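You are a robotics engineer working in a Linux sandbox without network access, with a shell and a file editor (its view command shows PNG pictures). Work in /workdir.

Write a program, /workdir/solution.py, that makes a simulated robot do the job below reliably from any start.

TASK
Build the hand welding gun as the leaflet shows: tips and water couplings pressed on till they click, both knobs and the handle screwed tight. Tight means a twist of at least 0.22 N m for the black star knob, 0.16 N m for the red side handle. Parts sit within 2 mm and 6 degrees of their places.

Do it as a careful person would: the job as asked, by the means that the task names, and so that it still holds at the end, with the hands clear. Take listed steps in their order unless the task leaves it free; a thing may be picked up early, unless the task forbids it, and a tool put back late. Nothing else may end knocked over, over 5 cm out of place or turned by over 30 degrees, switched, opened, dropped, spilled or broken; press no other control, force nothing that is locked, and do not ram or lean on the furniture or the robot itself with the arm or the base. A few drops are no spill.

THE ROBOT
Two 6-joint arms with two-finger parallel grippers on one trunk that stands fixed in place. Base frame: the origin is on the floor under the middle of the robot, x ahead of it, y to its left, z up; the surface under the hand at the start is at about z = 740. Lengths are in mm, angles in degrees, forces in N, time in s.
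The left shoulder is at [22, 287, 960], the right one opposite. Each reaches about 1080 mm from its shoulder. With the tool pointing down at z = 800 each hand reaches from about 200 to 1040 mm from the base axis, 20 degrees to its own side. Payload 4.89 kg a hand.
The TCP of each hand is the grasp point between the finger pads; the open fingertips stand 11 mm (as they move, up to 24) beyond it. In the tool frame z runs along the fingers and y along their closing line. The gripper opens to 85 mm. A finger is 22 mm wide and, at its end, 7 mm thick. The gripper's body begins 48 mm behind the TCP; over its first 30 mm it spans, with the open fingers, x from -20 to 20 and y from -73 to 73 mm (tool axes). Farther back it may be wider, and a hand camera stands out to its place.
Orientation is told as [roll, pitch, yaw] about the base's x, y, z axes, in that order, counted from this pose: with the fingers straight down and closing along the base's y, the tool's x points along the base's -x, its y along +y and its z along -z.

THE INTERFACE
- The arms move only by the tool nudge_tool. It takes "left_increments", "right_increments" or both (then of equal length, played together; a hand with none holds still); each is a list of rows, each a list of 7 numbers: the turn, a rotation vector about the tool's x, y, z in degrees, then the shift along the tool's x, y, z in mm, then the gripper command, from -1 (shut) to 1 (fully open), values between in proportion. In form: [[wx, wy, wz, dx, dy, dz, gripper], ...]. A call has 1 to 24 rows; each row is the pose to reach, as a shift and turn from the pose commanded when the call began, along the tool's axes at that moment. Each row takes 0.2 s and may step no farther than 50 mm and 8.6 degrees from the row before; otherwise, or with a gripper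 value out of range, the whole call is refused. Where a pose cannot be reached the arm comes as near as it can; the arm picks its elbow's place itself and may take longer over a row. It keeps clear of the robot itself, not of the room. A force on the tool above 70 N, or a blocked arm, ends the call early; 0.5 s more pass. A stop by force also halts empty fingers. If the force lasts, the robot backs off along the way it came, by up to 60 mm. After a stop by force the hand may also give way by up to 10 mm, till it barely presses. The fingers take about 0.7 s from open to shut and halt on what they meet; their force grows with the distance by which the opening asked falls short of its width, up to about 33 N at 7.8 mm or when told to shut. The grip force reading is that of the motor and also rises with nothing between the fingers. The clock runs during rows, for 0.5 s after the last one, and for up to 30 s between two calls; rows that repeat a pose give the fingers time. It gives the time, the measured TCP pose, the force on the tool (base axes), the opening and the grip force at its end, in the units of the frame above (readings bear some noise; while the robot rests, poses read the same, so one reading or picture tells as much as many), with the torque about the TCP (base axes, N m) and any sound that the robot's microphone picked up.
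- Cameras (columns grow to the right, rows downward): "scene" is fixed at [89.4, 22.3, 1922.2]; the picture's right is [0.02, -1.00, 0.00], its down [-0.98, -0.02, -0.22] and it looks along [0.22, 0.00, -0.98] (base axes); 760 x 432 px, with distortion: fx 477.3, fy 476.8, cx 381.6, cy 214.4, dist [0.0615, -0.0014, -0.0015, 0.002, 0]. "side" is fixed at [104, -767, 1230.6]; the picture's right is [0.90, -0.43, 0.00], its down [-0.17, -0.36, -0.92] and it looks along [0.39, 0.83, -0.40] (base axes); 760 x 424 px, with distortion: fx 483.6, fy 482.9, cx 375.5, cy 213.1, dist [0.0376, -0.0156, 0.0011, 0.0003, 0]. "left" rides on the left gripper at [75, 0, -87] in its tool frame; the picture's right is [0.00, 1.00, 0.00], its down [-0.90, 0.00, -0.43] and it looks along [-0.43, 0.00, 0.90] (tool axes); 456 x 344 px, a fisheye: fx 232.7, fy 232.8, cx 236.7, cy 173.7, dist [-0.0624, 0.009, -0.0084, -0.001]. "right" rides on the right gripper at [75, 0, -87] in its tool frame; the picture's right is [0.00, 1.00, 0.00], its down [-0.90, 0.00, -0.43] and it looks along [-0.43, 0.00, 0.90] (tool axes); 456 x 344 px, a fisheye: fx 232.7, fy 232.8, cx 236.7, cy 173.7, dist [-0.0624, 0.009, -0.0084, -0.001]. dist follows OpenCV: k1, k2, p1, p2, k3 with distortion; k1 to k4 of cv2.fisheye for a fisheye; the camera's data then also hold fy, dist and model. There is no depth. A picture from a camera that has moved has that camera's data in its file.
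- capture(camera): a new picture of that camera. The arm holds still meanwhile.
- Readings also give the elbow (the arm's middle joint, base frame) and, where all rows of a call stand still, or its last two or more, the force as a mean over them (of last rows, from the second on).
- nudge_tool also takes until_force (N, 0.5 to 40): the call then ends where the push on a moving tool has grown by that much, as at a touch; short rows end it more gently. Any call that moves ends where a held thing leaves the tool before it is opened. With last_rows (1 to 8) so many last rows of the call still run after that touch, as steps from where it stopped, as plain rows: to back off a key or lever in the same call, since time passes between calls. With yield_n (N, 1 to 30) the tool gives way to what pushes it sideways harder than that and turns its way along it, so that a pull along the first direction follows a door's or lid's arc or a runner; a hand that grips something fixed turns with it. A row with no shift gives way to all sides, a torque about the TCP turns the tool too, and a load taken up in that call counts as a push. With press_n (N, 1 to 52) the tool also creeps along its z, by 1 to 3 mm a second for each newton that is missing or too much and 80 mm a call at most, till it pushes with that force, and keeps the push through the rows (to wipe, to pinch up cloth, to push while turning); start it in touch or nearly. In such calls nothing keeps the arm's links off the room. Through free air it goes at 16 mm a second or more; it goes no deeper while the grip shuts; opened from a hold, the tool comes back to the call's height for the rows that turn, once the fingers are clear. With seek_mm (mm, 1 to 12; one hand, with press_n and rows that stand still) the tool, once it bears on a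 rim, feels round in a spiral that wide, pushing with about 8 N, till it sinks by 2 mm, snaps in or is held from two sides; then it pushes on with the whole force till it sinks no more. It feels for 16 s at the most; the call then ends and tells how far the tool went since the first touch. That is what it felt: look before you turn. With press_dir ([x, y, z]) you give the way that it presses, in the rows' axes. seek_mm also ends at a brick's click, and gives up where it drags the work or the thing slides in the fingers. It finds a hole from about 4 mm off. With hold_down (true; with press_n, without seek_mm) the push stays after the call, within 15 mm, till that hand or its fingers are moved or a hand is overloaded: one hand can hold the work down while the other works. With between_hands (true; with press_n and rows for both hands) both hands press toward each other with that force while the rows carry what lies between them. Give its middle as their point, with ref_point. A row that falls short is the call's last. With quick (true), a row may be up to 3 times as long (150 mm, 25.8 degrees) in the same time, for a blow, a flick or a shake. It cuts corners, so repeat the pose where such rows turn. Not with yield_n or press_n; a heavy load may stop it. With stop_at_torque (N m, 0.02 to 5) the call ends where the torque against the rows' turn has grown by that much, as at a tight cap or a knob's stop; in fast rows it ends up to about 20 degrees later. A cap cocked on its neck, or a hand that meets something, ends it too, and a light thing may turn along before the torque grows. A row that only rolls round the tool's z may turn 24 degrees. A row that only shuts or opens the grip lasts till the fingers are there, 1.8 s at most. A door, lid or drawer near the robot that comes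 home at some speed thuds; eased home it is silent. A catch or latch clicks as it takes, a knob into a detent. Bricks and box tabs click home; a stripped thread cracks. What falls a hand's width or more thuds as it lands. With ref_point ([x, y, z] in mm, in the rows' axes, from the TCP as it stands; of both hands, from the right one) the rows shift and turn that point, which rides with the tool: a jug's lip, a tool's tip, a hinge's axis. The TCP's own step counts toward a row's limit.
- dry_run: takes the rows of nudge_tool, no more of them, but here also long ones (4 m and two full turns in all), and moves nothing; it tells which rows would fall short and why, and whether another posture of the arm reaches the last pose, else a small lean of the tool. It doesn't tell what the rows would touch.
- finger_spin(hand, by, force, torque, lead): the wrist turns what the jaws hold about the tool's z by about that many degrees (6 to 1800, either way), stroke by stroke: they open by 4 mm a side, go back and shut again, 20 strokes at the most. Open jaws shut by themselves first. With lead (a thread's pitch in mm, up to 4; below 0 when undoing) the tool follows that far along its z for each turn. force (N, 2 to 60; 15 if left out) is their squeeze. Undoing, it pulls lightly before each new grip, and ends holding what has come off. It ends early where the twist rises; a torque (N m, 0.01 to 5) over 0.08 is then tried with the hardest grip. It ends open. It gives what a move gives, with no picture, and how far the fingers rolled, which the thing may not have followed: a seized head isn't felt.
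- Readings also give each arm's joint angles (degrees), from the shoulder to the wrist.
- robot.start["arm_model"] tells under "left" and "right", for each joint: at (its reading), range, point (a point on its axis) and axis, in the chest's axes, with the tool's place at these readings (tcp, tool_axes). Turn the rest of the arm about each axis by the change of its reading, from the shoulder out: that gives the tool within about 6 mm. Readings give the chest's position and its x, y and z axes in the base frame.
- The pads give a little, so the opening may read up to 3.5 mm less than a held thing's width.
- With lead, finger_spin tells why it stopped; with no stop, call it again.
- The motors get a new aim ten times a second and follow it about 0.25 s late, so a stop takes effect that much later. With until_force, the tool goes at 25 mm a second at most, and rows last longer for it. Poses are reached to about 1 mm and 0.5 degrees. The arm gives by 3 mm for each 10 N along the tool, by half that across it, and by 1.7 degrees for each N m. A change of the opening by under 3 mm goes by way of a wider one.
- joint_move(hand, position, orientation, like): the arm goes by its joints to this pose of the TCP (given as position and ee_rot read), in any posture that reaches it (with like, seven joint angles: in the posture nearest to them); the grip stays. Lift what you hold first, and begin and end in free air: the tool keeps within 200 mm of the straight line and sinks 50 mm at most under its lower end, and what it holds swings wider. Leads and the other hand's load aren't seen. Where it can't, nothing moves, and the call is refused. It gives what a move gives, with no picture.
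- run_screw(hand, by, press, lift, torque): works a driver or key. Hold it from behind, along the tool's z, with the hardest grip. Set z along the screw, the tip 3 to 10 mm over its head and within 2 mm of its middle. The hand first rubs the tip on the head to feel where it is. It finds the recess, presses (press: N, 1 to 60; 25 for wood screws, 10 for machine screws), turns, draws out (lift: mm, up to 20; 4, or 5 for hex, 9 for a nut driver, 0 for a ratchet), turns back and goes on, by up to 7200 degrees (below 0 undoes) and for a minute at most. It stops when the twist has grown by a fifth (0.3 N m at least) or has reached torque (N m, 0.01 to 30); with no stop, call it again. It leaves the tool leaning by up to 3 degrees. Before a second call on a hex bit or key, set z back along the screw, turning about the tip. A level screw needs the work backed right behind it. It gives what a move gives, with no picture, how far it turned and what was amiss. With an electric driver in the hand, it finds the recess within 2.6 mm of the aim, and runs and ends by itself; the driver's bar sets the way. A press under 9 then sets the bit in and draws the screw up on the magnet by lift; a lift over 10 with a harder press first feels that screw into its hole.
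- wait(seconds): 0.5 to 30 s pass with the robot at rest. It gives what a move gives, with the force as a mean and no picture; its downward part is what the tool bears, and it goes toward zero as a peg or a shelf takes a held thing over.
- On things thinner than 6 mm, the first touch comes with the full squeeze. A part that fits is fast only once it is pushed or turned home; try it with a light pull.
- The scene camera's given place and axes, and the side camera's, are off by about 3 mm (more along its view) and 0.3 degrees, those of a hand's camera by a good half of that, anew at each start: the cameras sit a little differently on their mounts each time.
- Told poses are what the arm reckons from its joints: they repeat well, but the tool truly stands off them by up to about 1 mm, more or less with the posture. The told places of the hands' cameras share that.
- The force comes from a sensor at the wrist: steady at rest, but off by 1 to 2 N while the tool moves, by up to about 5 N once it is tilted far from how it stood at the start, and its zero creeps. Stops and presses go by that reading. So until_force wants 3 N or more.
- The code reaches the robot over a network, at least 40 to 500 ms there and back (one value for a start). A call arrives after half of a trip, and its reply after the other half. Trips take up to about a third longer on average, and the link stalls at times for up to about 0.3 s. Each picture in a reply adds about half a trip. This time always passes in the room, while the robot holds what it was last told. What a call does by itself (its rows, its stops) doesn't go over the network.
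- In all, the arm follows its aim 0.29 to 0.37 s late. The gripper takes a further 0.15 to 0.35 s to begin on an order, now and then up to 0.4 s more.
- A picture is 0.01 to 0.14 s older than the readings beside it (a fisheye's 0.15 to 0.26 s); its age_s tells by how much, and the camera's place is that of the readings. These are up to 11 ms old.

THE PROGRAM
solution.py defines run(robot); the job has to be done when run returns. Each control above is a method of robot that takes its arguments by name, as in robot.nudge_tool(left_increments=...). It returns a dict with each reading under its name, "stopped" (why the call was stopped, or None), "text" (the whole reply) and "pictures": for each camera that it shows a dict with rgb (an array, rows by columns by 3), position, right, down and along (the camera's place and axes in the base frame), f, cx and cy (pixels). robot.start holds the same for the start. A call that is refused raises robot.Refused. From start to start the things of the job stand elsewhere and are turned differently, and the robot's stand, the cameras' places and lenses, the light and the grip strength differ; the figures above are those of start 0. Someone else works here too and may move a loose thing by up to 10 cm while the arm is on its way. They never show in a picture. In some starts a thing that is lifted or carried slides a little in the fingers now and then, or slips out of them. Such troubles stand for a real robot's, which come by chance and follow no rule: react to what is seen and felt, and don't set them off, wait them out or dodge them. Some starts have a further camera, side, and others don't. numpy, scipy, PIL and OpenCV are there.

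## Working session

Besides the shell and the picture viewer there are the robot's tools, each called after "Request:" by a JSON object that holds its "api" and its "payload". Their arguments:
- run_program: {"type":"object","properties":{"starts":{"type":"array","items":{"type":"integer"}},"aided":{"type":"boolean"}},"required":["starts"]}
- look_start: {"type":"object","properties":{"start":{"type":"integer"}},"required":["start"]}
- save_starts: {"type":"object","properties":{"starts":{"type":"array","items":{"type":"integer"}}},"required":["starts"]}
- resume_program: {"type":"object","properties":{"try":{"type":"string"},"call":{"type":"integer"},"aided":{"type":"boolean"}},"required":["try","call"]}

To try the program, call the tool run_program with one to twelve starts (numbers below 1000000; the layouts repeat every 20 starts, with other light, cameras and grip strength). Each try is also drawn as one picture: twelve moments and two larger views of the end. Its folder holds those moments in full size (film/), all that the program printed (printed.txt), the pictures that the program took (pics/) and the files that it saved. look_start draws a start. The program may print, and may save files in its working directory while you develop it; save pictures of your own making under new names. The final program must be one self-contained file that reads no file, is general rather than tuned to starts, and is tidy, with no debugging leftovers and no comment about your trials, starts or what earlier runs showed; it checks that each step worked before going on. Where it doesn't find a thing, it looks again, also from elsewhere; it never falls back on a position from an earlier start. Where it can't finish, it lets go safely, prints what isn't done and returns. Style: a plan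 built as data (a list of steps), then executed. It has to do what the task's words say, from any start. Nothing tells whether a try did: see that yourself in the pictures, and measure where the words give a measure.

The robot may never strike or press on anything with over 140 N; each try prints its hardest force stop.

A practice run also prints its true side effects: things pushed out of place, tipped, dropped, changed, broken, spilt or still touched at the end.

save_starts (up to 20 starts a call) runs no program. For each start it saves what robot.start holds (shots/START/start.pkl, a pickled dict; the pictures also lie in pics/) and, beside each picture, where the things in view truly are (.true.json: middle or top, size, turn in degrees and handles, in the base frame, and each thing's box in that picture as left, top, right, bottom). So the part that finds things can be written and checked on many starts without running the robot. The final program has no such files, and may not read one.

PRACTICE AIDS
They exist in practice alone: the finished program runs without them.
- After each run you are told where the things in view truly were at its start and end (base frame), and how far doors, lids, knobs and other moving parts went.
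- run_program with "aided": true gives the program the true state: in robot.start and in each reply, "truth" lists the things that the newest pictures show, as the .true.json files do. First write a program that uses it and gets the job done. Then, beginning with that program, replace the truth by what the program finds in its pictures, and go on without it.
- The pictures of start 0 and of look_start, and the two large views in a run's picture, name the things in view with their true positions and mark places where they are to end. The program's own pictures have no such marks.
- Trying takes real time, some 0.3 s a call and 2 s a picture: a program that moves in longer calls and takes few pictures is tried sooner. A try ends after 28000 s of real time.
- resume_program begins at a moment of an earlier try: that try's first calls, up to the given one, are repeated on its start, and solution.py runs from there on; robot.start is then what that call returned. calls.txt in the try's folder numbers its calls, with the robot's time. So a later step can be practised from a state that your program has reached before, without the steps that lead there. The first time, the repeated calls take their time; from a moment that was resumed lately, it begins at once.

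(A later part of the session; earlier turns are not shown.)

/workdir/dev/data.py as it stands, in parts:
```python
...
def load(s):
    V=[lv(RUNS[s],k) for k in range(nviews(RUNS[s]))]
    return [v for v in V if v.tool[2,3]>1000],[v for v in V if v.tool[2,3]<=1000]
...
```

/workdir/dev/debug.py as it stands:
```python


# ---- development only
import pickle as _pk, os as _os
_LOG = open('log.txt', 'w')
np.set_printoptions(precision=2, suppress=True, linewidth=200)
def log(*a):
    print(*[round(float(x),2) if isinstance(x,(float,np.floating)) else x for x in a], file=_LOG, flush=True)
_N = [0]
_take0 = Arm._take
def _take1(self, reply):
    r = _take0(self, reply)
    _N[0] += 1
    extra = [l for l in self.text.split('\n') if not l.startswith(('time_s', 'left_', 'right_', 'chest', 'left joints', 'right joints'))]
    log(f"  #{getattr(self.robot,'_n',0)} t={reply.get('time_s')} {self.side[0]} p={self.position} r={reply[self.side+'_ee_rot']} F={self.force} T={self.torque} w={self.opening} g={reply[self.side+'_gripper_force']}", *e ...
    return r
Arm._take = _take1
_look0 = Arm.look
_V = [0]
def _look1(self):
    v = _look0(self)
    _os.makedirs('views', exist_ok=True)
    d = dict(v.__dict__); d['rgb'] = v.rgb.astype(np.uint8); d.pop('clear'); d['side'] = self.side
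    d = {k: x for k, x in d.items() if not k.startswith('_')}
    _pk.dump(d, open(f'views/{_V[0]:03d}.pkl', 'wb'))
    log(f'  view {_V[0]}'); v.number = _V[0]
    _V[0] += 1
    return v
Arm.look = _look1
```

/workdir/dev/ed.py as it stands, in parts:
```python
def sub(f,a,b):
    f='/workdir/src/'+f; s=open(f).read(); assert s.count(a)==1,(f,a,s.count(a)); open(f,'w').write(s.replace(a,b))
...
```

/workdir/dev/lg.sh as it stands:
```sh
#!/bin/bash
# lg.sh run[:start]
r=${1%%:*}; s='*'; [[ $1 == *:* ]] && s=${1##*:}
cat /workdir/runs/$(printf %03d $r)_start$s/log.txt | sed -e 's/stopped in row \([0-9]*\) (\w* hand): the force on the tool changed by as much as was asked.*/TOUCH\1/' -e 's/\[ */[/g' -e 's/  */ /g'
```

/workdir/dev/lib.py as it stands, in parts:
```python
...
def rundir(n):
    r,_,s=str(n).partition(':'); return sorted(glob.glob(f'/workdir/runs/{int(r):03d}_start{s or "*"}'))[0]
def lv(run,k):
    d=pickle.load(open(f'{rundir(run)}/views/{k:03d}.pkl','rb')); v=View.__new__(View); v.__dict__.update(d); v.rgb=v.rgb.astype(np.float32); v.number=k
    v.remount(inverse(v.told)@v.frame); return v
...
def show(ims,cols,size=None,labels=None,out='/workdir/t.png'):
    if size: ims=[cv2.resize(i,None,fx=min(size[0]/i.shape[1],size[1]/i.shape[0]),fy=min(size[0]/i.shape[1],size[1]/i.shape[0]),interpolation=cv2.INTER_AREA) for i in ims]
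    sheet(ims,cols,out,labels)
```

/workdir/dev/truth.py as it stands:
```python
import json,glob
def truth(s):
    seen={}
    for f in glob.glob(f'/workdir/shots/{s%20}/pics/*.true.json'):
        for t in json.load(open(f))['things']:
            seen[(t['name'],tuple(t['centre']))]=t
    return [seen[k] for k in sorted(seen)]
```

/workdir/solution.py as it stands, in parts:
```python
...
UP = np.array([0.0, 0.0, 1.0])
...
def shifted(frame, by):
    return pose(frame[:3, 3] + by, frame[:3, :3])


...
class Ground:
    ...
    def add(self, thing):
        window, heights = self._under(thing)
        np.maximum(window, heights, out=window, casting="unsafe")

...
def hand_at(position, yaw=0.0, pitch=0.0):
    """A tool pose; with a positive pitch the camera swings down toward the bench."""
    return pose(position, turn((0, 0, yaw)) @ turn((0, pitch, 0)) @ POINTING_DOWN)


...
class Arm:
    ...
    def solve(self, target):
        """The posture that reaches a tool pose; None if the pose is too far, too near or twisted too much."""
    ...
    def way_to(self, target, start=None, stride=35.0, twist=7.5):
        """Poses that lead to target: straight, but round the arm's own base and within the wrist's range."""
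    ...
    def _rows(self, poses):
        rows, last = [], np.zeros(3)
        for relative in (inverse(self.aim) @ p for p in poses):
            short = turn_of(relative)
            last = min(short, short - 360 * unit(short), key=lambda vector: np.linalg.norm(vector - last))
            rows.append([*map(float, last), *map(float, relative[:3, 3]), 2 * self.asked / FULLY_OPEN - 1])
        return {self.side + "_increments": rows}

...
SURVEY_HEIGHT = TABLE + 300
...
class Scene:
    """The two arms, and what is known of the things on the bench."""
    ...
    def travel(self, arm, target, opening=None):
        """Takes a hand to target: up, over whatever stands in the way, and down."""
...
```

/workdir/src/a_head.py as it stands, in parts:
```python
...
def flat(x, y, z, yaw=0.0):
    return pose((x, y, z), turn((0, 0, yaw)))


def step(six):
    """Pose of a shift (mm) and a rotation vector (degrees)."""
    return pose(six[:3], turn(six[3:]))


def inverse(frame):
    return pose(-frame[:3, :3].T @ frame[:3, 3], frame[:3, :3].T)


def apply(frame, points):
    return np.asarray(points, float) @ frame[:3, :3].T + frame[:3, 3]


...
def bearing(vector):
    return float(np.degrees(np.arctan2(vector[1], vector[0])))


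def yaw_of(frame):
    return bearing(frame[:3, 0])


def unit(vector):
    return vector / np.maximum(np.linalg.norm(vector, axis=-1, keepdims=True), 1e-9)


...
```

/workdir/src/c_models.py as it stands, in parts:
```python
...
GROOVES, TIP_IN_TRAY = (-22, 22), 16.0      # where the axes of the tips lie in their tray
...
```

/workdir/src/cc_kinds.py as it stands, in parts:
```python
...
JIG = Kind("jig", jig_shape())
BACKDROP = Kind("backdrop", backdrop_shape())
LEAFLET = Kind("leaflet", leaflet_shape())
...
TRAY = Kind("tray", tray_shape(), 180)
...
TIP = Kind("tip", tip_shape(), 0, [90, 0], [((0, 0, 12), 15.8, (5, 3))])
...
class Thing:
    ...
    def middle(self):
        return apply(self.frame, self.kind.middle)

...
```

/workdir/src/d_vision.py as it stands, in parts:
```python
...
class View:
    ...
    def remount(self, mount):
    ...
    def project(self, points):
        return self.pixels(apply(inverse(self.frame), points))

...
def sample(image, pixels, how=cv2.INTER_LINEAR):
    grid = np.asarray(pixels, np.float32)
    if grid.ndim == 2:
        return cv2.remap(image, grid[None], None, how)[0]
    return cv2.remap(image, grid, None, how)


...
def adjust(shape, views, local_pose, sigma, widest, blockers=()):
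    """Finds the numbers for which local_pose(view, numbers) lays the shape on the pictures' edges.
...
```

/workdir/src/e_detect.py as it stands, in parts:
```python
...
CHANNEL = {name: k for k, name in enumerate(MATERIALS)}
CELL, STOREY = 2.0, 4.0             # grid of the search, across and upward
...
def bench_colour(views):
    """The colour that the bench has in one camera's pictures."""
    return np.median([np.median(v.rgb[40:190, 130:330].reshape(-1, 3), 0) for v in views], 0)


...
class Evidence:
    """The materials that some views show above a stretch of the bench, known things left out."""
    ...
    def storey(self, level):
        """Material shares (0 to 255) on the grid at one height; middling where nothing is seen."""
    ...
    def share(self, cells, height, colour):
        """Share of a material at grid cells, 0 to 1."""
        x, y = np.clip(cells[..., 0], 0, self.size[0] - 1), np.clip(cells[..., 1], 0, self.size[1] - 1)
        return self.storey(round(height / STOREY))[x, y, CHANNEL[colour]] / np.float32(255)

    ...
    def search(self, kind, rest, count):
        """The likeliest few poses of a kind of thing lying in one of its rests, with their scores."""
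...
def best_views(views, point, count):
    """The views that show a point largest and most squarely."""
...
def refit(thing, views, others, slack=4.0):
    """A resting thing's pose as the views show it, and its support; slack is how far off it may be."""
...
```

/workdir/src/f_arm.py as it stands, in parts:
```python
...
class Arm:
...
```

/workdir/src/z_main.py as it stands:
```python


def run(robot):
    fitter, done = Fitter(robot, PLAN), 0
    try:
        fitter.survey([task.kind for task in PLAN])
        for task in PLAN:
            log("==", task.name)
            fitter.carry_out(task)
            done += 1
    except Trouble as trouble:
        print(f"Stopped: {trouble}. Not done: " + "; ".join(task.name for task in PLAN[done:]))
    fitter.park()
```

```bash
cd /workdir/dev; cat > surv.py <<'E'
from lib import *
import re
SURV=['8:20','8:21']+[f'9:{s}' for s in (22,23,24,25,26,27,28,31,35,36,38,39)]+[f'17:{s}' for s in (40,41,44,45,46,47,48,49,50,55)]
def start_of(run): return int(rundir(run).split('start')[1])
def trueG(s):
    m=np.mean([t['centre'] for t in truth(s) if 'tip' in t['name']],0); return flat(m[0]+210.5,m[1]+61,740,-90)
def survey_views(run):
    txt=open(rundir(run)+'/log.txt').read()
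    n=len(re.findall(r'^  view',txt.split('\n==')[0],re.M))
    V=[lv(run,k) for k in range(n)]
    for v in V: v.remount(np.eye(4))
    return [v for v in V if v.tool[2,3]>1000],[v for v in V if v.tool[2,3]<=1000]
def calibrated(run):
    hi,lo=survey_views(run); G=trueG(start_of(run))
    for side in ('left','right'):
        vs=[v for v in lo if v.side==side]
        if len(vs)<3: continue
        n,sup=adjust(JIG.shape,vs,lambda v,n: inverse(v.told@step(n[:6]))@G@step(n[6:]),(2,2,2,.2,.2,.2,5,5,1,0,0,3),8)
        if sup>0.5:
          for v in hi+lo:
            if v.side==side: v.remount(step(n[:6]))
    return hi,lo
def benches(hi): return {side:bench_colour([v for v in hi if v.side==side]) for side in ('left','right')}
E
cat > t22.py <<'E'
from surv import *
ims=[]
for run in ('17:49','17:47','17:55'):
    hi,lo=survey_views(run); G=trueG(start_of(run)); jig=Thing(JIG,G); bench=benches(hi)
    c=apply(G,[(-700,-295,0),(640,295,0)])[:,:2]; known=[jig,Thing(BACKDROP,G)]
    ev=Evidence(hi,bench,c.min(0),c.max(0),known)
    for frame,score in ev.search(LEAFLET,0,6):
        th=Thing(LEAFLET,frame); f,sup=refit(th,best_views(hi,th.middle,4),known,15)
        print(run,(inverse(G)@frame)[:2,3],round(yaw_of(frame)),round(float(score),2),(inverse(G)@f)[:2,3],round(yaw_of(f)),round(sup,2),[v.number for v in best_views(hi,th.middle,4)])
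    for h in (0,8,20): ims.append(cv2.cvtColor(ev.storey(h)[::-1,::-1,CHANNEL['cream']].copy(),cv2.COLOR_GRAY2RGB))
show(ims,3)
E
python3 t22.py
```

```text
17:49 [-74.73 150.02] 16 0.64 [-77.61 161.77] 17 0.16 [18, 8, 22, 23]
17:49 [-140.16  144.39] 18 0.64 [-146.06  159.3 ] 18 0.21 [21, 18, 22, 23]
17:49 [-204.82  166.74] -4 0.62 [-224.33  182.51] 4 0.47 [18, 21]
17:49 [-288.42  165.37] 8 0.62 [-294.67  174.35] 5 0.38 [11, 21, 23, 22]
17:49 [-104.86  121.53] 4 0.61 [-98.37 105.63] 2 0.13 [18, 8, 22, 23]
17:49 [-184.82  110.74] -4 0.61 [-177.23  110.58] -4 0.15 [21, 18, 22, 23]
17:47 [ -8.71 135.02] 12 0.66 [ -9.74 132.28] 10 0.16 [7, 3, 11, 8]
17:47 [-101.29  165.24] -8 0.64 [-102.7   167.79] -11 0.17 [2, 11, 3, 8]
17:47 [-65.29 165.24] -8 0.62 [-32.52 177.8 ] 0 0.5 [2, 11, 3, 8]
17:47 [-40.41 126.47] -12 0.62 [-41.75 127.97] -17 0.17 [7, 3, 11, 8]
17:47 [-133.51  145.51] -20 0.62 [-131.69  151.4 ] -26 0.17 [2, 11, 3, 8]
17:47 [ 41.75 133.23] 14 0.62 [ 52.62 145.25] 18 0.18 [1, 3, 11, 8]
17:55 [ 48.59 172.97] -12 0.63 [ 35.32 175.1 ] -12 0.59 [2, 19, 22, 23]
17:55 [-22.97 135.73] 2 0.62 [-24.22 150.4 ] 2 0.18 [21, 18, 22, 23]
17:55 [ 15. 134.] 0 0.61 [ 20.58 148.46] -2 0.2 [21, 22, 18, 23]
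17:55 [103.17 151.66] -14 0.61 [103.34 160.17] -12 0.57 [2, 22, 19]
17:55 [-76.82 150.74] -4 0.61 [-70.11 162.7 ] 2 0.23 [21, 18, 22, 23]
17:55 [-22.48 125.77] -24 0.6 [-10.39 137.95] -25 0.21 [21, 22, 18, 23]
```

View /workdir/t.png

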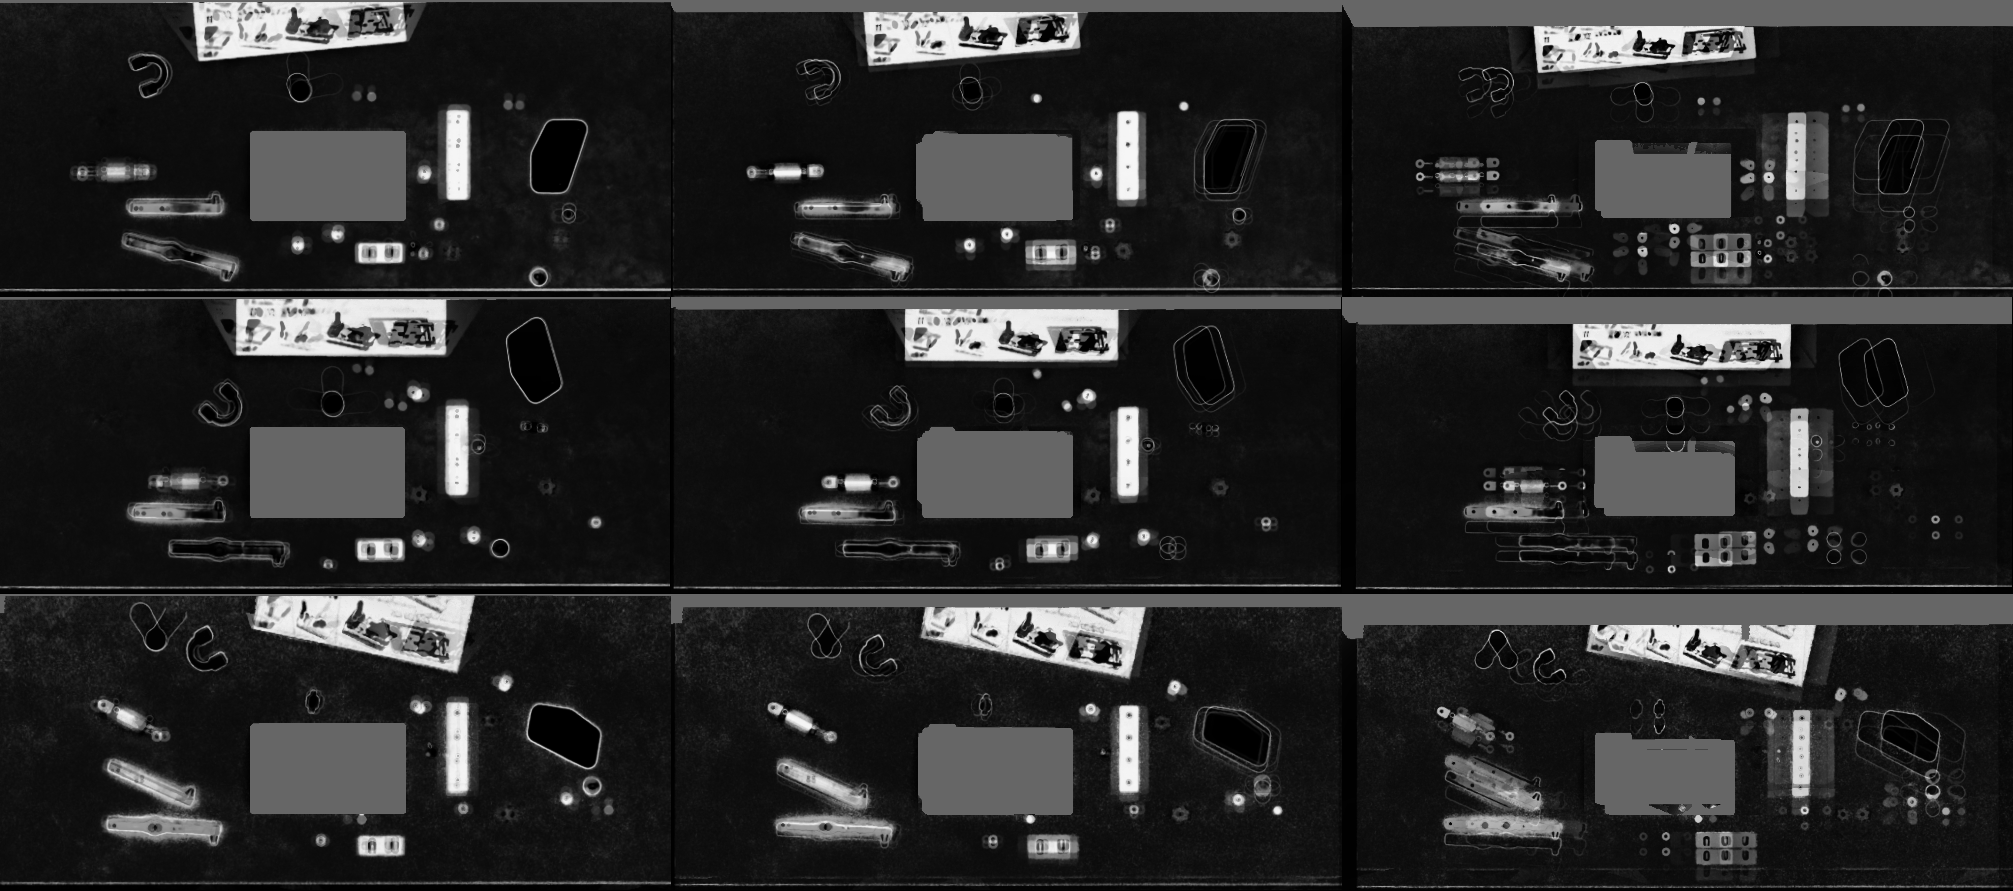

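```bash
cd /workdir/dev; cat mk.sh ed.py; cat > e8.py <<'E'
import re
def run(robot):
    sc=Scene(robot); L,R=sc.arms
    def ask(arm,t):
        path=[arm.aim]
        for target in (shifted(t,70*UP),t): path+=arm.way_to(target,path[-1],stride=400,twist=90)
        try: txt=robot.dry_run(**arm._rows(path[1:]))['text']
        except robot.Refused as e: return 'REF',str(e)
        if 'would fall short' not in txt: return '.',''
        return ('A' if 'other arm' in txt else 'J' if 'at its end' in txt else 'S'),txt
    seen=set()
    def note(c,txt):
        k=re.sub(r'[-0-9.]+','#',txt)
        if txt and k not in seen: seen.add(k); print('   TEXT',txt[:400].replace('\n',' '))
    sc.active=R; sc.park()
    for park,yaw in (((200,720),0),((60,760),30),((-80,720),60),((330,900),0)):
        sc.travel(L,hand_at((*park,SURVEY_HEIGHT),yaw)); sc.active=None
        print('park',park,L.position,L.text.split('left_joint angles')[1][:60].replace('\n',' '))
        for x in (270,300,330):
            row=''
            for y in (300,380,460,540):
                for yw in (-90,90):
                    t=hand_at((x,y,770),yw); c,txt=ask(R,t); note(c,txt); row+=c+('' if R.solve(t) else '?')
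                row+=' '
            print(x,row)
    sc.travel(L,hand_at((400,420,SURVEY_HEIGHT)))
    for x in (270,300,330):
      for y in (340,380,440,500):
        row=''
        for yw in (-90,90):
            for p in (-45,-30,-15,0,15,30,45):
                t=hand_at((x,y,770),yw,p); c,txt=ask(L,t); note(c,txt); row+=c+('+' if L.solve(t) else '-')+' '
            row+='| '
        print(x,y,row)
E
./mk.sh e8.py; tail -5 ../solution.py
```

```text
#!/bin/bash
# mk.sh [experiment.py] : build solution.py with debugging
cd /workdir; export LC_ALL=C; cat src/[a-y]*.py dev/debug.py ${1:-src/z_main.py} > solution.py; python3 -m py_compile solution.py
def sub(f,a,b):
    f='/workdir/src/'+f; s=open(f).read(); assert s.count(a)==1,(f,a,s.count(a)); open(f,'w').write(s.replace(a,b))
def between(f,a,b,new):
    """replace from the start of a up to (not including) b"""
    f='/workdir/src/'+f; s=open(f).read(); assert s.count(a)==1,(f,a,s.count(a)); i=s.index(a); j=s.index(b,i+1) if b else len(s); open(f,'w').write(s[:i]+new+s[j:])
    _pk.dump(d, open(f'views/{_V[0]:03d}.pkl', 'wb'))
    log(f'  view {_V[0]}'); v.number = _V[0]
    _V[0] += 1
    return v
Arm.look = _look1cat: e8.py: No such file or directory
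```

Request:
{"api": "run_program", "payload": {"starts": [44]}}

```text
start 44: the program crashed; ended at 0 s after 0 calls; force stops 0; side effects: none; picture: runs/018_start44/film.png
truly, at the start (base frame, mm): flanged bush middle [565.0, 60.0, 750.0], turned 36.0 degrees; short copper arm middle [360.0, 482.0, 748.0], turned -88.0 degrees; long copper arm middle [288.0, 410.0, 760.0], turned -84.0 degrees; air cylinder middle [596.0, 580.0, 759.0], turned 13.0 degrees; clevis pin middle [343.0, -35.0, 758.0], turned -173.0 degrees; clevis pin middle [297.0, 13.0, 758.0], turned -78.0 degrees; copper shunt middle [472.0, 436.0, 747.0], turned -126.0 degrees; steel collar middle [621.0, -87.0, 746.0], turned 144.0 degrees; steel collar middle [323.0, -163.0, 746.0], turned 101.0 degrees; nylon spacer middle [356.0, -119.0, 753.0], turned 24.0 degrees; nylon spacer middle [542.0, 8.0, 753.0], turned -110.0 degrees; nylon spacer middle [620.0, 33.0, 753.0], turned -68.0 degrees; yellow side plate middle [553.0, -240.0, 758.0], turned 84.0 degrees; copper gun tip middle [285.0, 131.0, 756.0], turned -90.0 degrees; copper gun tip middle [285.0, 87.0, 756.0], turned -90.0 degrees; black star knob middle [277.0, -269.0, 751.0], turned -133.0 degrees
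truly, at the end (base frame, mm): flanged bush middle [565.0, 60.0, 750.0], turned 36.0 degrees; short copper arm middle [360.0, 482.0, 748.0], turned -88.0 degrees; long copper arm middle [288.0, 410.0, 760.0], turned -84.0 degrees; air cylinder middle [596.0, 580.0, 759.0], turned 13.0 degrees; clevis pin middle [343.0, -35.0, 758.0], turned -173.0 degrees; clevis pin middle [297.0, 13.0, 758.0], turned -78.0 degrees; copper shunt middle [472.0, 436.0, 747.0], turned -126.0 degrees; steel collar middle [621.0, -87.0, 746.0], turned 144.0 degrees; steel collar middle [323.0, -163.0, 746.0], turned 101.0 degrees; nylon spacer middle [356.0, -119.0, 753.0], turned 24.0 degrees; nylon spacer middle [542.0, 8.0, 753.0], turned -110.0 degrees; nylon spacer middle [620.0, 33.0, 753.0], turned -68.0 degrees; yellow side plate middle [553.0, -240.0, 758.0], turned 84.0 degrees; copper gun tip middle [285.0, 131.0, 756.0], turned -90.0 degrees; copper gun tip middle [285.0, 87.0, 756.0], turned -90.0 degrees; black star knob middle [277.0, -269.0, 751.0], turned -133.0 degrees
Traceback (most recent call last):
KeyError: 'run'
```

```bash
cd /workdir/dev; ./mk.sh dev/e8.py && grep -c "def run" ../solution.py
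```

```text
1
```

Request:
{"api": "run_program", "payload": {"starts": [44]}}

```text
start 44: the program ran to its end; ended at 90 s after 270 calls; force stops 0; side effects: none; picture: runs/019_start44/film.png
truly, at the start (base frame, mm): flanged bush middle [565.0, 60.0, 750.0], turned 36.0 degrees; short copper arm middle [360.0, 482.0, 748.0], turned -88.0 degrees; long copper arm middle [288.0, 410.0, 760.0], turned -84.0 degrees; air cylinder middle [596.0, 580.0, 759.0], turned 13.0 degrees; clevis pin middle [343.0, -35.0, 758.0], turned -173.0 degrees; clevis pin middle [297.0, 13.0, 758.0], turned -78.0 degrees; copper shunt middle [472.0, 436.0, 747.0], turned -126.0 degrees; steel collar middle [621.0, -87.0, 746.0], turned 144.0 degrees; steel collar middle [323.0, -163.0, 746.0], turned 101.0 degrees; nylon spacer middle [356.0, -119.0, 753.0], turned 24.0 degrees; nylon spacer middle [542.0, 8.0, 753.0], turned -110.0 degrees; nylon spacer middle [620.0, 33.0, 753.0], turned -68.0 degrees; yellow side plate middle [553.0, -240.0, 758.0], turned 84.0 degrees; copper gun tip middle [285.0, 131.0, 756.0], turned -90.0 degrees; copper gun tip middle [285.0, 87.0, 756.0], turned -90.0 degrees; black star knob middle [277.0, -269.0, 751.0], turned -133.0 degrees
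truly, at the end (base frame, mm): flanged bush middle [565.0, 60.0, 750.0], turned 36.0 degrees; short copper arm middle [360.0, 482.0, 748.0], turned -88.0 degrees; long copper arm middle [288.0, 410.0, 760.0], turned -84.0 degrees; air cylinder middle [596.0, 580.0, 759.0], turned 13.0 degrees; clevis pin middle [343.0, -35.0, 758.0], turned -173.0 degrees; clevis pin middle [297.0, 13.0, 758.0], turned -78.0 degrees; copper shunt middle [472.0, 436.0, 747.0], turned -126.0 degrees; steel collar middle [621.0, -87.0, 746.0], turned 144.0 degrees; steel collar middle [323.0, -163.0, 746.0], turned 101.0 degrees; nylon spacer middle [356.0, -119.0, 753.0], turned 24.0 degrees; nylon spacer middle [542.0, 8.0, 753.0], turned -110.0 degrees; nylon spacer middle [620.0, 33.0, 753.0], turned -68.0 degrees; yellow side plate middle [553.0, -240.0, 758.0], turned 84.0 degrees; copper gun tip middle [285.0, 131.0, 756.0], turned -90.0 degrees; copper gun tip middle [285.0, 87.0, 756.0], turned -90.0 degrees; black star knob middle [277.0, -269.0, 751.0], turned -133.0 degrees
4] left_elbow:
270 .. AA AA A?A? 
300 .. .. AA A?A? 
   TEXT right hand would fall short: row 5 (row 5: the arm would meet the other arm; short by 31.0 mm and 0.0 degrees; no clear posture reaches the last pose from here; it does with the tool turned by [15.0, 0.0, 0.0] degrees about the base axes)
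330 .. .. A?A? A?A? 
park (-80, 720) [ -80.8  719.5 1040.2] : [-139.0, -25.8, 0.0, 124.7, 99.0, 90.0, -78.8] left_elbow:
270 .. .. AA A?A? 
   TEXT right hand would fall short: row 4 (row 4: the arm would meet the other arm; short by 21.0 mm and 1.0 degrees; another posture of the arm reaches the last pose)
300 .. .. AA A?A? 
   TEXT right hand would fall short: row 4, 5 (row 4: joint 3 at its end (1 is at the shoulder); short by 83.0 mm and 5.0 degrees; no clear posture reaches the last pose from here)
330 .. .. .?.? J?J? 
park (330, 900) [ 330.8  899.8 1039.3] : [-74.7, 7.6, 0.0, 97.1, 104.5, 90.0, -74.8] left_elbow: [8
270 AA AA AA A?A? 
300 .. AA AA A?A? 
330 .. AA A?A? A?A? 
   TEXT left hand would fall short: row 2, 3 (row 2: the arm would meet the robot's body; short by 110.0 mm and 44.0 degrees; no clear posture reaches the last pose from here; it does with the tool turned by [0.0, 11.0, -11.0] degrees about the base axes)
   TEXT left hand would fall short: row 2, 3 (row 2: the arm would meet the robot's body; short by 84.0 mm and 32.0 degrees; another posture of the arm reaches the last pose)
   TEXT left hand would fall short: row 3 (row 3: the arm would meet the robot's body; short by 55.0 mm and 0.0 degrees; no clear posture reaches the last pose from here; it does with the tool turned by [0.0, 14.0, 4.0] degrees about the base axes)
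270 340 S- S- S- S- S- .- .- | .- .- S- S- S- S- S- | 
270 380 S- S- S- S- S- S- .- | .- S- S- S- S- S- S- | 
   TEXT left hand would fall short: row 3 (row 3: the arm would meet the robot's body; short by 64.0 mm and 0.0 degrees; another posture of the arm reaches the last pose)
270 440 S- S- S- S- S- S- S- | S- S- S- S- S- S- .- | 
270 500 .+ .- S- S- S- S- S- | S- S- S- S- S- .- .+ | 
300 340 S- S- S- S- .- .- .+ | .+ .- .- S- S- S- S- | 
300 380 S- S- S- S- S- .- .+ | .+ .- S- S- S- S- .- | 
300 440 .- .- S- S- S- S- S- | S- S- S- S- S- .- .- | 
300 500 .+ .- .- S- S- S- S+ | S+ S- S- S- .- .- .+ | 
330 340 .- .- S- .- .+ .+ .+ | .+ .+ .+ .- S- .- .- | 
330 380 .- .- S- .- .- .+ .+ | .+ .+ .- .- S- .- .- | 
330 440 .+ .- .- S- S- .- .+ | .+ .- S- S- .- .- .+ | 
330 500 .+ .+ .+ .- S- S+ .+ | .+ S+ S- .- .+ .+ .+ |
```

```bash
cd /workdir/dev; grep -v TEXT ../runs/019_start44/printed.txt | head -18 | cut -c1-110; cat > fake.py <<'E'
from lib import *
class FakeRobot:
    class Refused(Exception): pass
    def __init__(s,k=0): s.start=pickle.load(open(f'/workdir/shots/{k}/start.pkl','rb'))
E
cat > t23.py <<'E'
from fake import *
L=Arm(FakeRobot(4),'left'); print(L.base,L.offset,L.link,L.hand,L.stretch)
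rows=[l.split() for l in open('/workdir/runs/019_start44/printed.txt') if '|' in l and 'TEXT' not in l]
out=[]
for r in rows:
    x,y=int(r[0]),int(r[1]); c=[a for a in r[2:] if a!='|']
    for k,p in enumerate((-45,-30,-15,0,15,30,45)):
        t=hand_at((x,y,770),-90,p); down=t[:3,2]; flange=t[:3,3]-L.hand*down; o=flange-L.base; radius=np.hypot(*o[:2])
        swing=np.radians(bearing(o))+L.handedness*np.arccos(min(1,L.offset/radius)); hinge=np.array([np.cos(swing),np.sin(swing),0]); link=unit(np.cross(hinge,down))
        wrist=flange-L.link*link-L.offset*hinge
        out.append((np.linalg.norm(wrist-L.base)/L.stretch,c[k][0],c[13-k][0],x,y,p,radius,wrist-L.base,np.degrees(swing)))
for o in sorted(out,key=lambda o:o[0])[25:]: print(f'{o[0]:.3f}',*o[1:6],round(o[6]),o[7].round(),round(o[8]))
E
python3 t23.py
```

```text
park (200, 720) [ 200.3  720.  1040. ] : [-88.8, -25.8, 0.0, 124.7, 99.0, 90.0, -88.8] left_elbow: 
270 AA AA AA A?A? 
300 .. AA AA A?A? 
330 .. AA A?A? A?A? 
park (60, 760) [  60.4  759.8 1040. ] : [-113.4, -24.3, 0.0, 123.9, 99.7, 89.7, -83.4] left_elbow:
270 .. AA AA A?A? 
300 .. .. AA A?A? 
330 .. .. A?A? A?A? 
park (-80, 720) [ -80.8  719.5 1040.2] : [-139.0, -25.8, 0.0, 124.7, 99.0, 90.0, -78.8] left_elbow:
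270 .. .. AA A?A? 
300 .. .. AA A?A? 
330 .. .. .?.? J?J? 
park (330, 900) [ 330.8  899.8 1039.3] : [-74.7, 7.6, 0.0, 97.1, 104.5, 90.0, -74.8] left_elbow: [8
270 AA AA AA A?A? 
300 .. AA AA A?A? 
330 .. AA A?A? A?A? 
270 340 S- S- S- S- S- .- .- | .- .- S- S- S- S- S- | 
270 380 S- S- S- S- S- S- .- | .- S- S- S- S- S- S- | 
[ 59.9 420.1 959.8] -133.98799626494144 -99.94306771688007 141.80083998938053 816.9551910680614
0.148 S S 300 440 15 241 [ 88.  50. -66.] 120
0.148 S S 300 340 -45 241 [ 90.  72. -37.] 129
0.148 S S 270 380 30 238 [ 96.  11. -73.] 96
0.152 S S 270 500 30 210 [  51.   46. -103.] 132
0.152 S S 300 500 0 253 [ 73.  88. -48.] 140
0.152 S S 300 340 0 253 [112.  27. -48.] 104
0.156 S S 300 500 15 244 [ 77.  73. -71.] 134
0.157 S S 300 380 15 252 [110.  28. -59.] 104
0.158 S . 270 440 -45 242 [ 57. 114. -23.] 153
0.160 . . 300 440 -30 257 [ 78. 101. -26.] 142
0.160 S . 300 380 -45 248 [ 87.  93. -31.] 137
0.165 . . 270 500 -30 259 [ 52. 122. -20.] 157
0.167 . . 270 340 30 259 [121. -10. -62.] 85
0.168 . . 300 500 -15 267 [ 74. 111. -31.] 146
0.170 S S 300 440 30 245 [101.  39. -87.] 111
0.173 S S 330 380 -15 270 [118.  66. -40.] 119
0.174 . . 300 340 15 267 [131.  10. -55.] 94
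0.175 S S 270 440 45 225 [  81.   23. -116.] 106
0.176 . . 270 380 45 253 [114.  -3. -87.] 88
0.176 S S 330 440 0 271 [112.  75. -48.] 124
0.176 . . 330 340 -30 270 [122.  64. -41.] 118
0.177 S S 300 500 30 240 [ 85.  62. -99.] 126
0.178 S S 330 340 -15 274 [130.  48. -44.] 110
0.179 . . 330 380 0 273 [129.  49. -48.] 111
0.179 . . 330 380 -30 272 [115.  83. -35.] 126
0.180 . . 330 440 -15 276 [108.  93. -36.] 131
0.180 . . 300 380 30 265 [128.  13. -73.] 96
0.184 S S 330 440 15 271 [122.  60. -65.] 116
0.188 . . 330 340 -45 271 [123.  83. -41.] 124
0.190 . . 330 500 0 282 [105. 104. -48.] 135
0.190 . . 330 340 0 282 [145.  30. -48.] 102
0.191 S S 330 500 15 274 [110.  87. -69.] 128
0.193 S S 270 500 45 211 [  63.   42. -138.] 124
0.193 . . 300 440 -45 268 [ 86. 130. -26.] 147
0.194 . . 330 380 15 281 [143.  32. -59.] 103
0.196 . . 270 340 45 277 [141. -29. -70.] 78
0.198 . . 330 440 -30 285 [109. 116. -28.] 137
0.198 . . 300 500 -30 284 [ 79. 139. -22.] 150
0.199 S S 300 440 45 253 [ 114.   27. -112.] 103
0.199 . . 330 380 -45 277 [119. 105. -34.] 132
0.199 . . 300 340 30 284 [150. -10. -63.] 86
0.202 . . 330 440 30 275 [134.  45. -85.] 108
0.205 . . 330 500 -15 294 [104. 126. -33.] 140
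0.206 . . 300 380 45 278 [144.  -4. -87.] 88
0.207 S S 330 500 30 270 [118.  73. -96.] 122
0.209 . . 270 500 -45 277 [ 59. 159. -21.] 160
0.209 . . 330 340 15 294 [162.  10. -55.] 94
0.212 S S 300 500 45 241 [  97.   53. -133.] 119
0.214 . . 330 380 30 292 [159.  14. -72.] 95
0.226 . . 300 340 45 300 [168. -31. -72.] 80
0.227 . . 330 440 45 282 [ 147.   31. -110.] 102
0.229 . . 330 440 -45 296 [116. 143. -28.] 141
0.233 . . 330 340 30 309 [179. -11. -63.] 86
0.233 . . 330 500 -30 309 [109. 154. -24.] 145
0.236 . . 330 500 45 271 [ 130.   61. -129.] 115
0.238 . . 330 380 45 304 [173.  -4. -87.] 89
0.239 . . 300 500 -45 300 [ 87. 174. -23.] 153
0.258 . . 330 340 45 325 [195. -32. -73.] 81
0.270 . . 330 500 -45 325 [116. 186. -25.] 148
```

```bash
cd /workdir/dev; cat > t24.py <<'E'
from surv import *
# tip views: mouth darkness at the near end
def ratio(frame,view):
    eye=apply(inverse(frame),view.eye); near,inward=(0,1) if eye[2]<TIP.middle[2] else (2*TIP.middle[2],-1)
    side=unit(np.cross(eye,UP))
    pts=np.array([[(0,0,near+inward*z)+k*side for k in (-2,0,2)] for z in np.arange(0,16,0.5)])
    lum=sample(view.rgb,view.project(apply(frame,pts))).mean((1,2))
    return near==0, lum[:13].min()/np.median(lum[18:]), np.degrees(np.arcsin(abs(unit(eye-TIP.middle)[2])))
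ims=[];lab=[]
for run in ['17:45','17:48','17:50','16:22','14:23','13:23']:
    txt=open(rundir(run)+'/log.txt').read(); G=trueG(start_of(run))
    ks=[int(k) for k in re.findall(r'view (\d+)\nclose look tip',txt)]
    tray=Thing(TRAY,G@flat(60,-210,0,90))
    for k in ks:
        for kk in (k,k+1):
            v=lv(run,kk); o=[]
            tr=Thing(TRAY,refit(tray,[v],[],2)[0])
            y=min(GROOVES,key=lambda y:np.linalg.norm(apply(tr.frame,(0,y,0))[:2]-v.tool[:2,3]))
            for yaw in (0,180):
                f=tr.frame@flat(0,y,TIP_IN_TRAY,yaw)@step((-TIP.middle[2],0,0,0,90,0))
                f,sup=refit(Thing(TIP,f),[v],[tr],3); m,r,a=ratio(f,v); o.append(f"{'M' if m else 'N'} sup{sup:.2f} r{r:.2f} a{a:.0f}")
            print(run,kk,y,o)
print()
for run in SURV:
    hi,lo=calibrated(run); G=trueG(start_of(run)); tray=Thing(TRAY,G@flat(60,-210,0,90)); m=tray.middle[:2]
    ev=Evidence(hi,benches(hi),m-100,m+100,[Thing(JIG,G)]); o=[]
    for y in GROOVES:
        g=tray.frame@flat(0,y,TIP_IN_TRAY)
        cells=np.round(apply(g,[(x,0,0) for x in (-4,0,4)])[:,:2]/CELL).astype(int)-ev.origin
        o.append([round(float(ev.share(cells,20,c).mean()),2) for c in ('copper','cream')])
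        for yaw in (0,180):
            f=g@flat(0,0,0,yaw)@step((-TIP.middle[2],0,0,0,90,0)); th=Thing(TIP,f)
            o.append(f'{ev.score(TIP,f):.2f}/{refit(th,best_views(hi,th.middle,4),[tray],3)[1]:.2f}')
    print(run,o)
E
python3 t24.py
```

```text
17:45 111 -22 ['N sup0.59 r0.17 a27', 'M sup0.46 r0.07 a27']
17:45 112 -22 ['M sup0.32 r0.74 a36', 'N sup0.54 r0.47 a36']
17:45 116 22 ['M sup0.66 r0.19 a26', 'N sup0.45 r0.19 a25']
17:45 117 22 ['M sup0.63 r0.35 a34', 'N sup0.53 r0.36 a32']
17:48 105 -22 ['M sup0.39 r0.55 a25', 'N sup0.70 r0.55 a24']
17:48 106 -22 ['M sup0.41 r0.73 a34', 'N sup0.63 r0.66 a34']
17:48 110 22 ['M sup0.69 r0.19 a23', 'N sup0.65 r0.19 a22']
17:48 111 22 ['M sup0.63 r0.21 a37', 'N sup0.58 r0.25 a35']
17:50 146 -22 ['N sup0.65 r0.07 a24', 'M sup0.66 r0.08 a25']
17:50 147 -22 ['M sup0.33 r0.74 a35', 'N sup0.59 r0.61 a34']
17:50 151 22 ['M sup0.52 r0.16 a23', 'N sup0.57 r0.17 a22']
17:50 152 22 ['M sup0.50 r0.22 a36', 'N sup0.56 r0.23 a35']
16:22 115 -22 ['M sup0.39 r0.63 a25', 'N sup0.66 r0.63 a25']
16:22 116 -22 ['M sup0.26 r1.82 a34', 'N sup0.67 r0.82 a35']
16:22 120 22 ['M sup0.65 r0.34 a23', 'N sup0.59 r0.34 a22']
16:22 121 22 ['M sup0.74 r0.34 a32', 'N sup0.53 r0.26 a30']

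8:20 [[0.94, 0.24], '0.72/0.69', '0.73/0.65', [0.9, 0.39], '0.73/0.72', '0.73/0.69']
8:21 [[0.93, 0.12], '0.70/0.65', '0.71/0.76', [0.94, 0.11], '0.68/0.77', '0.67/0.70']
9:22 [[0.92, 0.32], '0.68/0.69', '0.69/0.74', [0.91, 0.32], '0.69/0.76', '0.69/0.64']
9:23 [[0.94, 0.09], '0.72/0.75', '0.74/0.81', [0.94, 0.09], '0.72/0.79', '0.73/0.72']
9:24 [[0.87, 0.54], '0.73/0.77', '0.75/0.79', [0.83, 0.55], '0.74/0.74', '0.74/0.75']
9:25 [[0.94, 0.08], '0.69/0.71', '0.71/0.73', [0.94, 0.07], '0.70/0.70', '0.71/0.65']
9:26 [[0.88, 0.84], '0.60/0.71', '0.60/0.80', [0.83, 0.8], '0.60/0.73', '0.60/0.67']
9:27 [[0.92, 0.24], '0.66/0.65', '0.67/0.73', [0.92, 0.19], '0.66/0.74', '0.67/0.71']
9:28 [[0.96, 0.0], '0.75/0.68', '0.77/0.70', [0.96, 0.01], '0.75/0.74', '0.76/0.69']
9:31 [[0.96, 0.0], '0.72/0.66', '0.74/0.67', [0.95, 0.01], '0.72/0.72', '0.73/0.63']
9:35 [[0.91, 0.1], '0.62/0.55', '0.62/0.65', [0.91, 0.09], '0.62/0.59', '0.62/0.62']
9:36 [[0.9, 0.24], '0.75/0.62', '0.76/0.54', [0.9, 0.23], '0.74/0.60', '0.75/0.58']
9:38 [[0.86, 0.93], '0.65/0.70', '0.64/0.75', [0.89, 0.81], '0.63/0.84', '0.64/0.71']
9:39 [[0.94, 0.06], '0.69/0.70', '0.71/0.60', [0.94, 0.09], '0.71/0.70', '0.71/0.75']
17:40 [[0.74, 0.75], '0.66/0.74', '0.65/0.72', [0.64, 0.83], '0.64/0.70', '0.65/0.73']
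17:41 [[0.9, 0.41], '0.69/0.76', '0.69/0.78', [0.91, 0.33], '0.70/0.80', '0.69/0.68']
17:44 [[0.69, 0.5], '0.71/0.76', '0.72/0.78', [0.67, 0.69], '0.69/0.77', '0.70/0.82']
17:45 [[0.76, 0.53], '0.68/0.73', '0.69/0.76', [0.73, 0.53], '0.68/0.74', '0.71/0.68']
17:46 [[0.8, 0.77], '0.68/0.68', '0.68/0.69', [0.77, 0.63], '0.66/0.74', '0.69/0.73']
17:47 [[0.94, 0.06], '0.74/0.75', '0.75/0.75', [0.94, 0.06], '0.73/0.78', '0.74/0.73']
17:48 [[0.95, 0.11], '0.68/0.68', '0.70/0.72', [0.94, 0.11], '0.70/0.77', '0.70/0.67']
17:49 [[0.95, 0.11], '0.66/0.67', '0.68/0.72', [0.94, 0.3], '0.65/0.69', '0.65/0.60']
17:50 [[0.92, 0.16], '0.76/0.71', '0.78/0.78', [0.89, 0.25], '0.74/0.80', '0.75/0.67']
17:55 [[0.84, 0.55], '0.65/0.73', '0.65/0.76', [0.84, 0.67], '0.66/0.79', '0.67/0.65']
```

```bash
cd /workdir/dev; for s in 45 47 48 50; do ./lg.sh 17:$s | grep -B1 "^spun" | grep -v "^--" | sed -e 's/.*\(F=\[[^]]*\] T=\[[^]]*\] w=[0-9.]*\) g=[0-9.]*/\1/' | paste - - | cut -c1-260; done; python3 - <<'E'
import pickle,numpy as np
for k in range(20):
    s=pickle.load(open(f'/workdir/shots/{k}/start.pkl','rb')); p=s['pictures']
    print(k,np.round(p['side']['position']) if 'side' in p else None,end='; ')
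E
```

```text
F=[-0.7 0.1 0.8] T=[-0.02 -0.1 -0.01] w=47.7 fingers rolled: 1110.0 strokes: 7	spun [-0.77 -1.87 5.46]
F=[-0.6 0.1 0. ] T=[-0.04 -0.09 0.01] w=47.7 fingers rolled: 900.0 strokes: 6	spun [0.03 -1.27 3.86]
F=[-0.4 0.3 0.3] T=[-0.07 -0.07 0. ] w=47.7 fingers rolled: 181.0 strokes: 4 stopped: the twist at the wrist rose to the torque asked for	spun [0.03 -1.47 3.26]
F=[0.3 0.6 0.6] T=[-0.12 0.02 -0.01] w=47.7 fingers rolled: 1040.0 strokes: 7	spun [-0.71 -0.14 4.75]
F=[-0.6 0.3 0.7] T=[-0.06 -0.09 0. ] w=47.7 fingers rolled: 900.0 strokes: 6	spun [-0.91 -0.24 2.15]
F=[-0.3 0.4 0.2] T=[-0.07 -0.06 0. ] w=48.1 fingers rolled: 228.0 strokes: 4 stopped: the twist at the wrist rose to the torque asked for	spun [-0.71 -0.04 1.15]
F=[0. 0.2 0.5] T=[-0.06 0.01 0.01] w=42.5 fingers rolled: 1020.0 strokes: 7	spun [-0.79 -0.69 -0.24]
F=[-0.5 0.8 -0.2] T=[-0.14 -0.07 0.01] w=42.5 fingers rolled: 39.0 strokes: 2 stopped: the twist at the wrist rose to the torque asked for	spun [-0.89 -0.09 0.06]
F=[0.1 -0.5 -0.9] T=[0.1 0.02 0.02] w=48.0 fingers rolled: 1090.0 strokes: 7	spun [1.56 1.01 4.55]
F=[0.2 -0.6 -0.9] T=[0.1 0.02 0.01] w=48.0 fingers rolled: 900.0 strokes: 6	spun [1.66 0.51 1.75]
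F=[0.4 -0.6 -1.2] T=[0.11 0.07 0.02] w=48.0 fingers rolled: 204.0 strokes: 4 stopped: the twist at the wrist rose to the torque asked for	spun [1.16 0.61 1.25]
F=[-0.1 -1.3 -0.1] T=[0.15 -0.01 0.01] w=47.9 fingers rolled: 1090.0 strokes: 7	spun [0.5 -0.12 2.66]
F=[0.1 -0.6 -0.2] T=[0.06 0.04 0.02] w=47.9 fingers rolled: 900.0 strokes: 6	spun [0.3 -0.12 0.86]
F=[0.2 -1.3 0.5] T=[0.16 0.03 0.01] w=48.5 fingers rolled: 202.0 strokes: 4 stopped: the twist at the wrist rose to the torque asked for	spun [-0. 0.08 0.46]
F=[-0.6 -1.3 0.7] T=[0.17 -0.08 0.02] w=52.5 fingers rolled: 1060.0 strokes: 7	spun [-0.32 0.63 5.16]
F=[-0.1 -1.1 0.3] T=[0.13 -0.01 0.02] w=52.5 fingers rolled: 900.0 strokes: 6	spun [0.08 0.23 2.86]
F=[0.5 -0.9 0.4] T=[0.1 0.09 0. ] w=52.5 fingers rolled: 228.0 strokes: 4 stopped: the twist at the wrist rose to the torque asked for	spun [0.28 0.13 3.26]
F=[-0.7 0.6 -0.1] T=[-0.08 -0.1 -0.02] w=48.1 fingers rolled: 920.0 strokes: 6	spun [-0.16 1.53 2.98]
F=[-0.4 0.4 -0.1] T=[-0.05 -0.05 -0.01] w=48.1 fingers rolled: 900.0 strokes: 6	spun [0.04 1.23 1.38]
F=[-0.8 1. -0.4] T=[-0.15 -0.1 -0.01] w=48.1 fingers rolled: 361.0 strokes: 5 stopped: the twist at the wrist rose to the torque asked for	spun [0.54 1.73 1.08]
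F=[-0.2 -0.1 -0.3] T=[0.03 -0.02 -0.01] w=48.1 fingers rolled: 1030.0 strokes: 7	spun [-0.06 0.27 4.18]
F=[0. 0.4 0. ] T=[-0.05 -0.02 -0.01] w=48.1 fingers rolled: 900.0 strokes: 6	spun [0.04 0.17 0.78]
F=[-0.6 0.8 -0.2] T=[-0.11 -0.08 0. ] w=48.1 fingers rolled: 252.0 strokes: 4 stopped: the twist at the wrist rose to the torque asked for	spun [-0.06 -0.13 -0.12]
0 [ 104. -767. 1231.]; 1 [  80. -629. 1367.]; 2 [ -70.  968. 1252.]; 3 [ 130. -670. 1195.]; 4 [  85. -729. 1316.]; 5 [  -3.  918. 1269.]; 6 [ 131. 1044. 1237.]; 7 [ 188. -741. 1306.]; 8 [ 429. 1173. 1122.]; 9 [-117.  850. 1347.]; 10 [  61. -633. 1329.]; 11 [  78. -733. 1140.]; 12 [ 243. 1061. 1356.]; 13 [  21. 1010. 1212.]; 14 [ -35. 1911. 1654.]; 15 [ 254. 1115. 1176.]; 16 [  70. -720. 1228.]; 17 [ 265. -818. 1186.]; 18 [ 146. -718. 1304.]; 19 [ -22. -786. 1358.]; 
```

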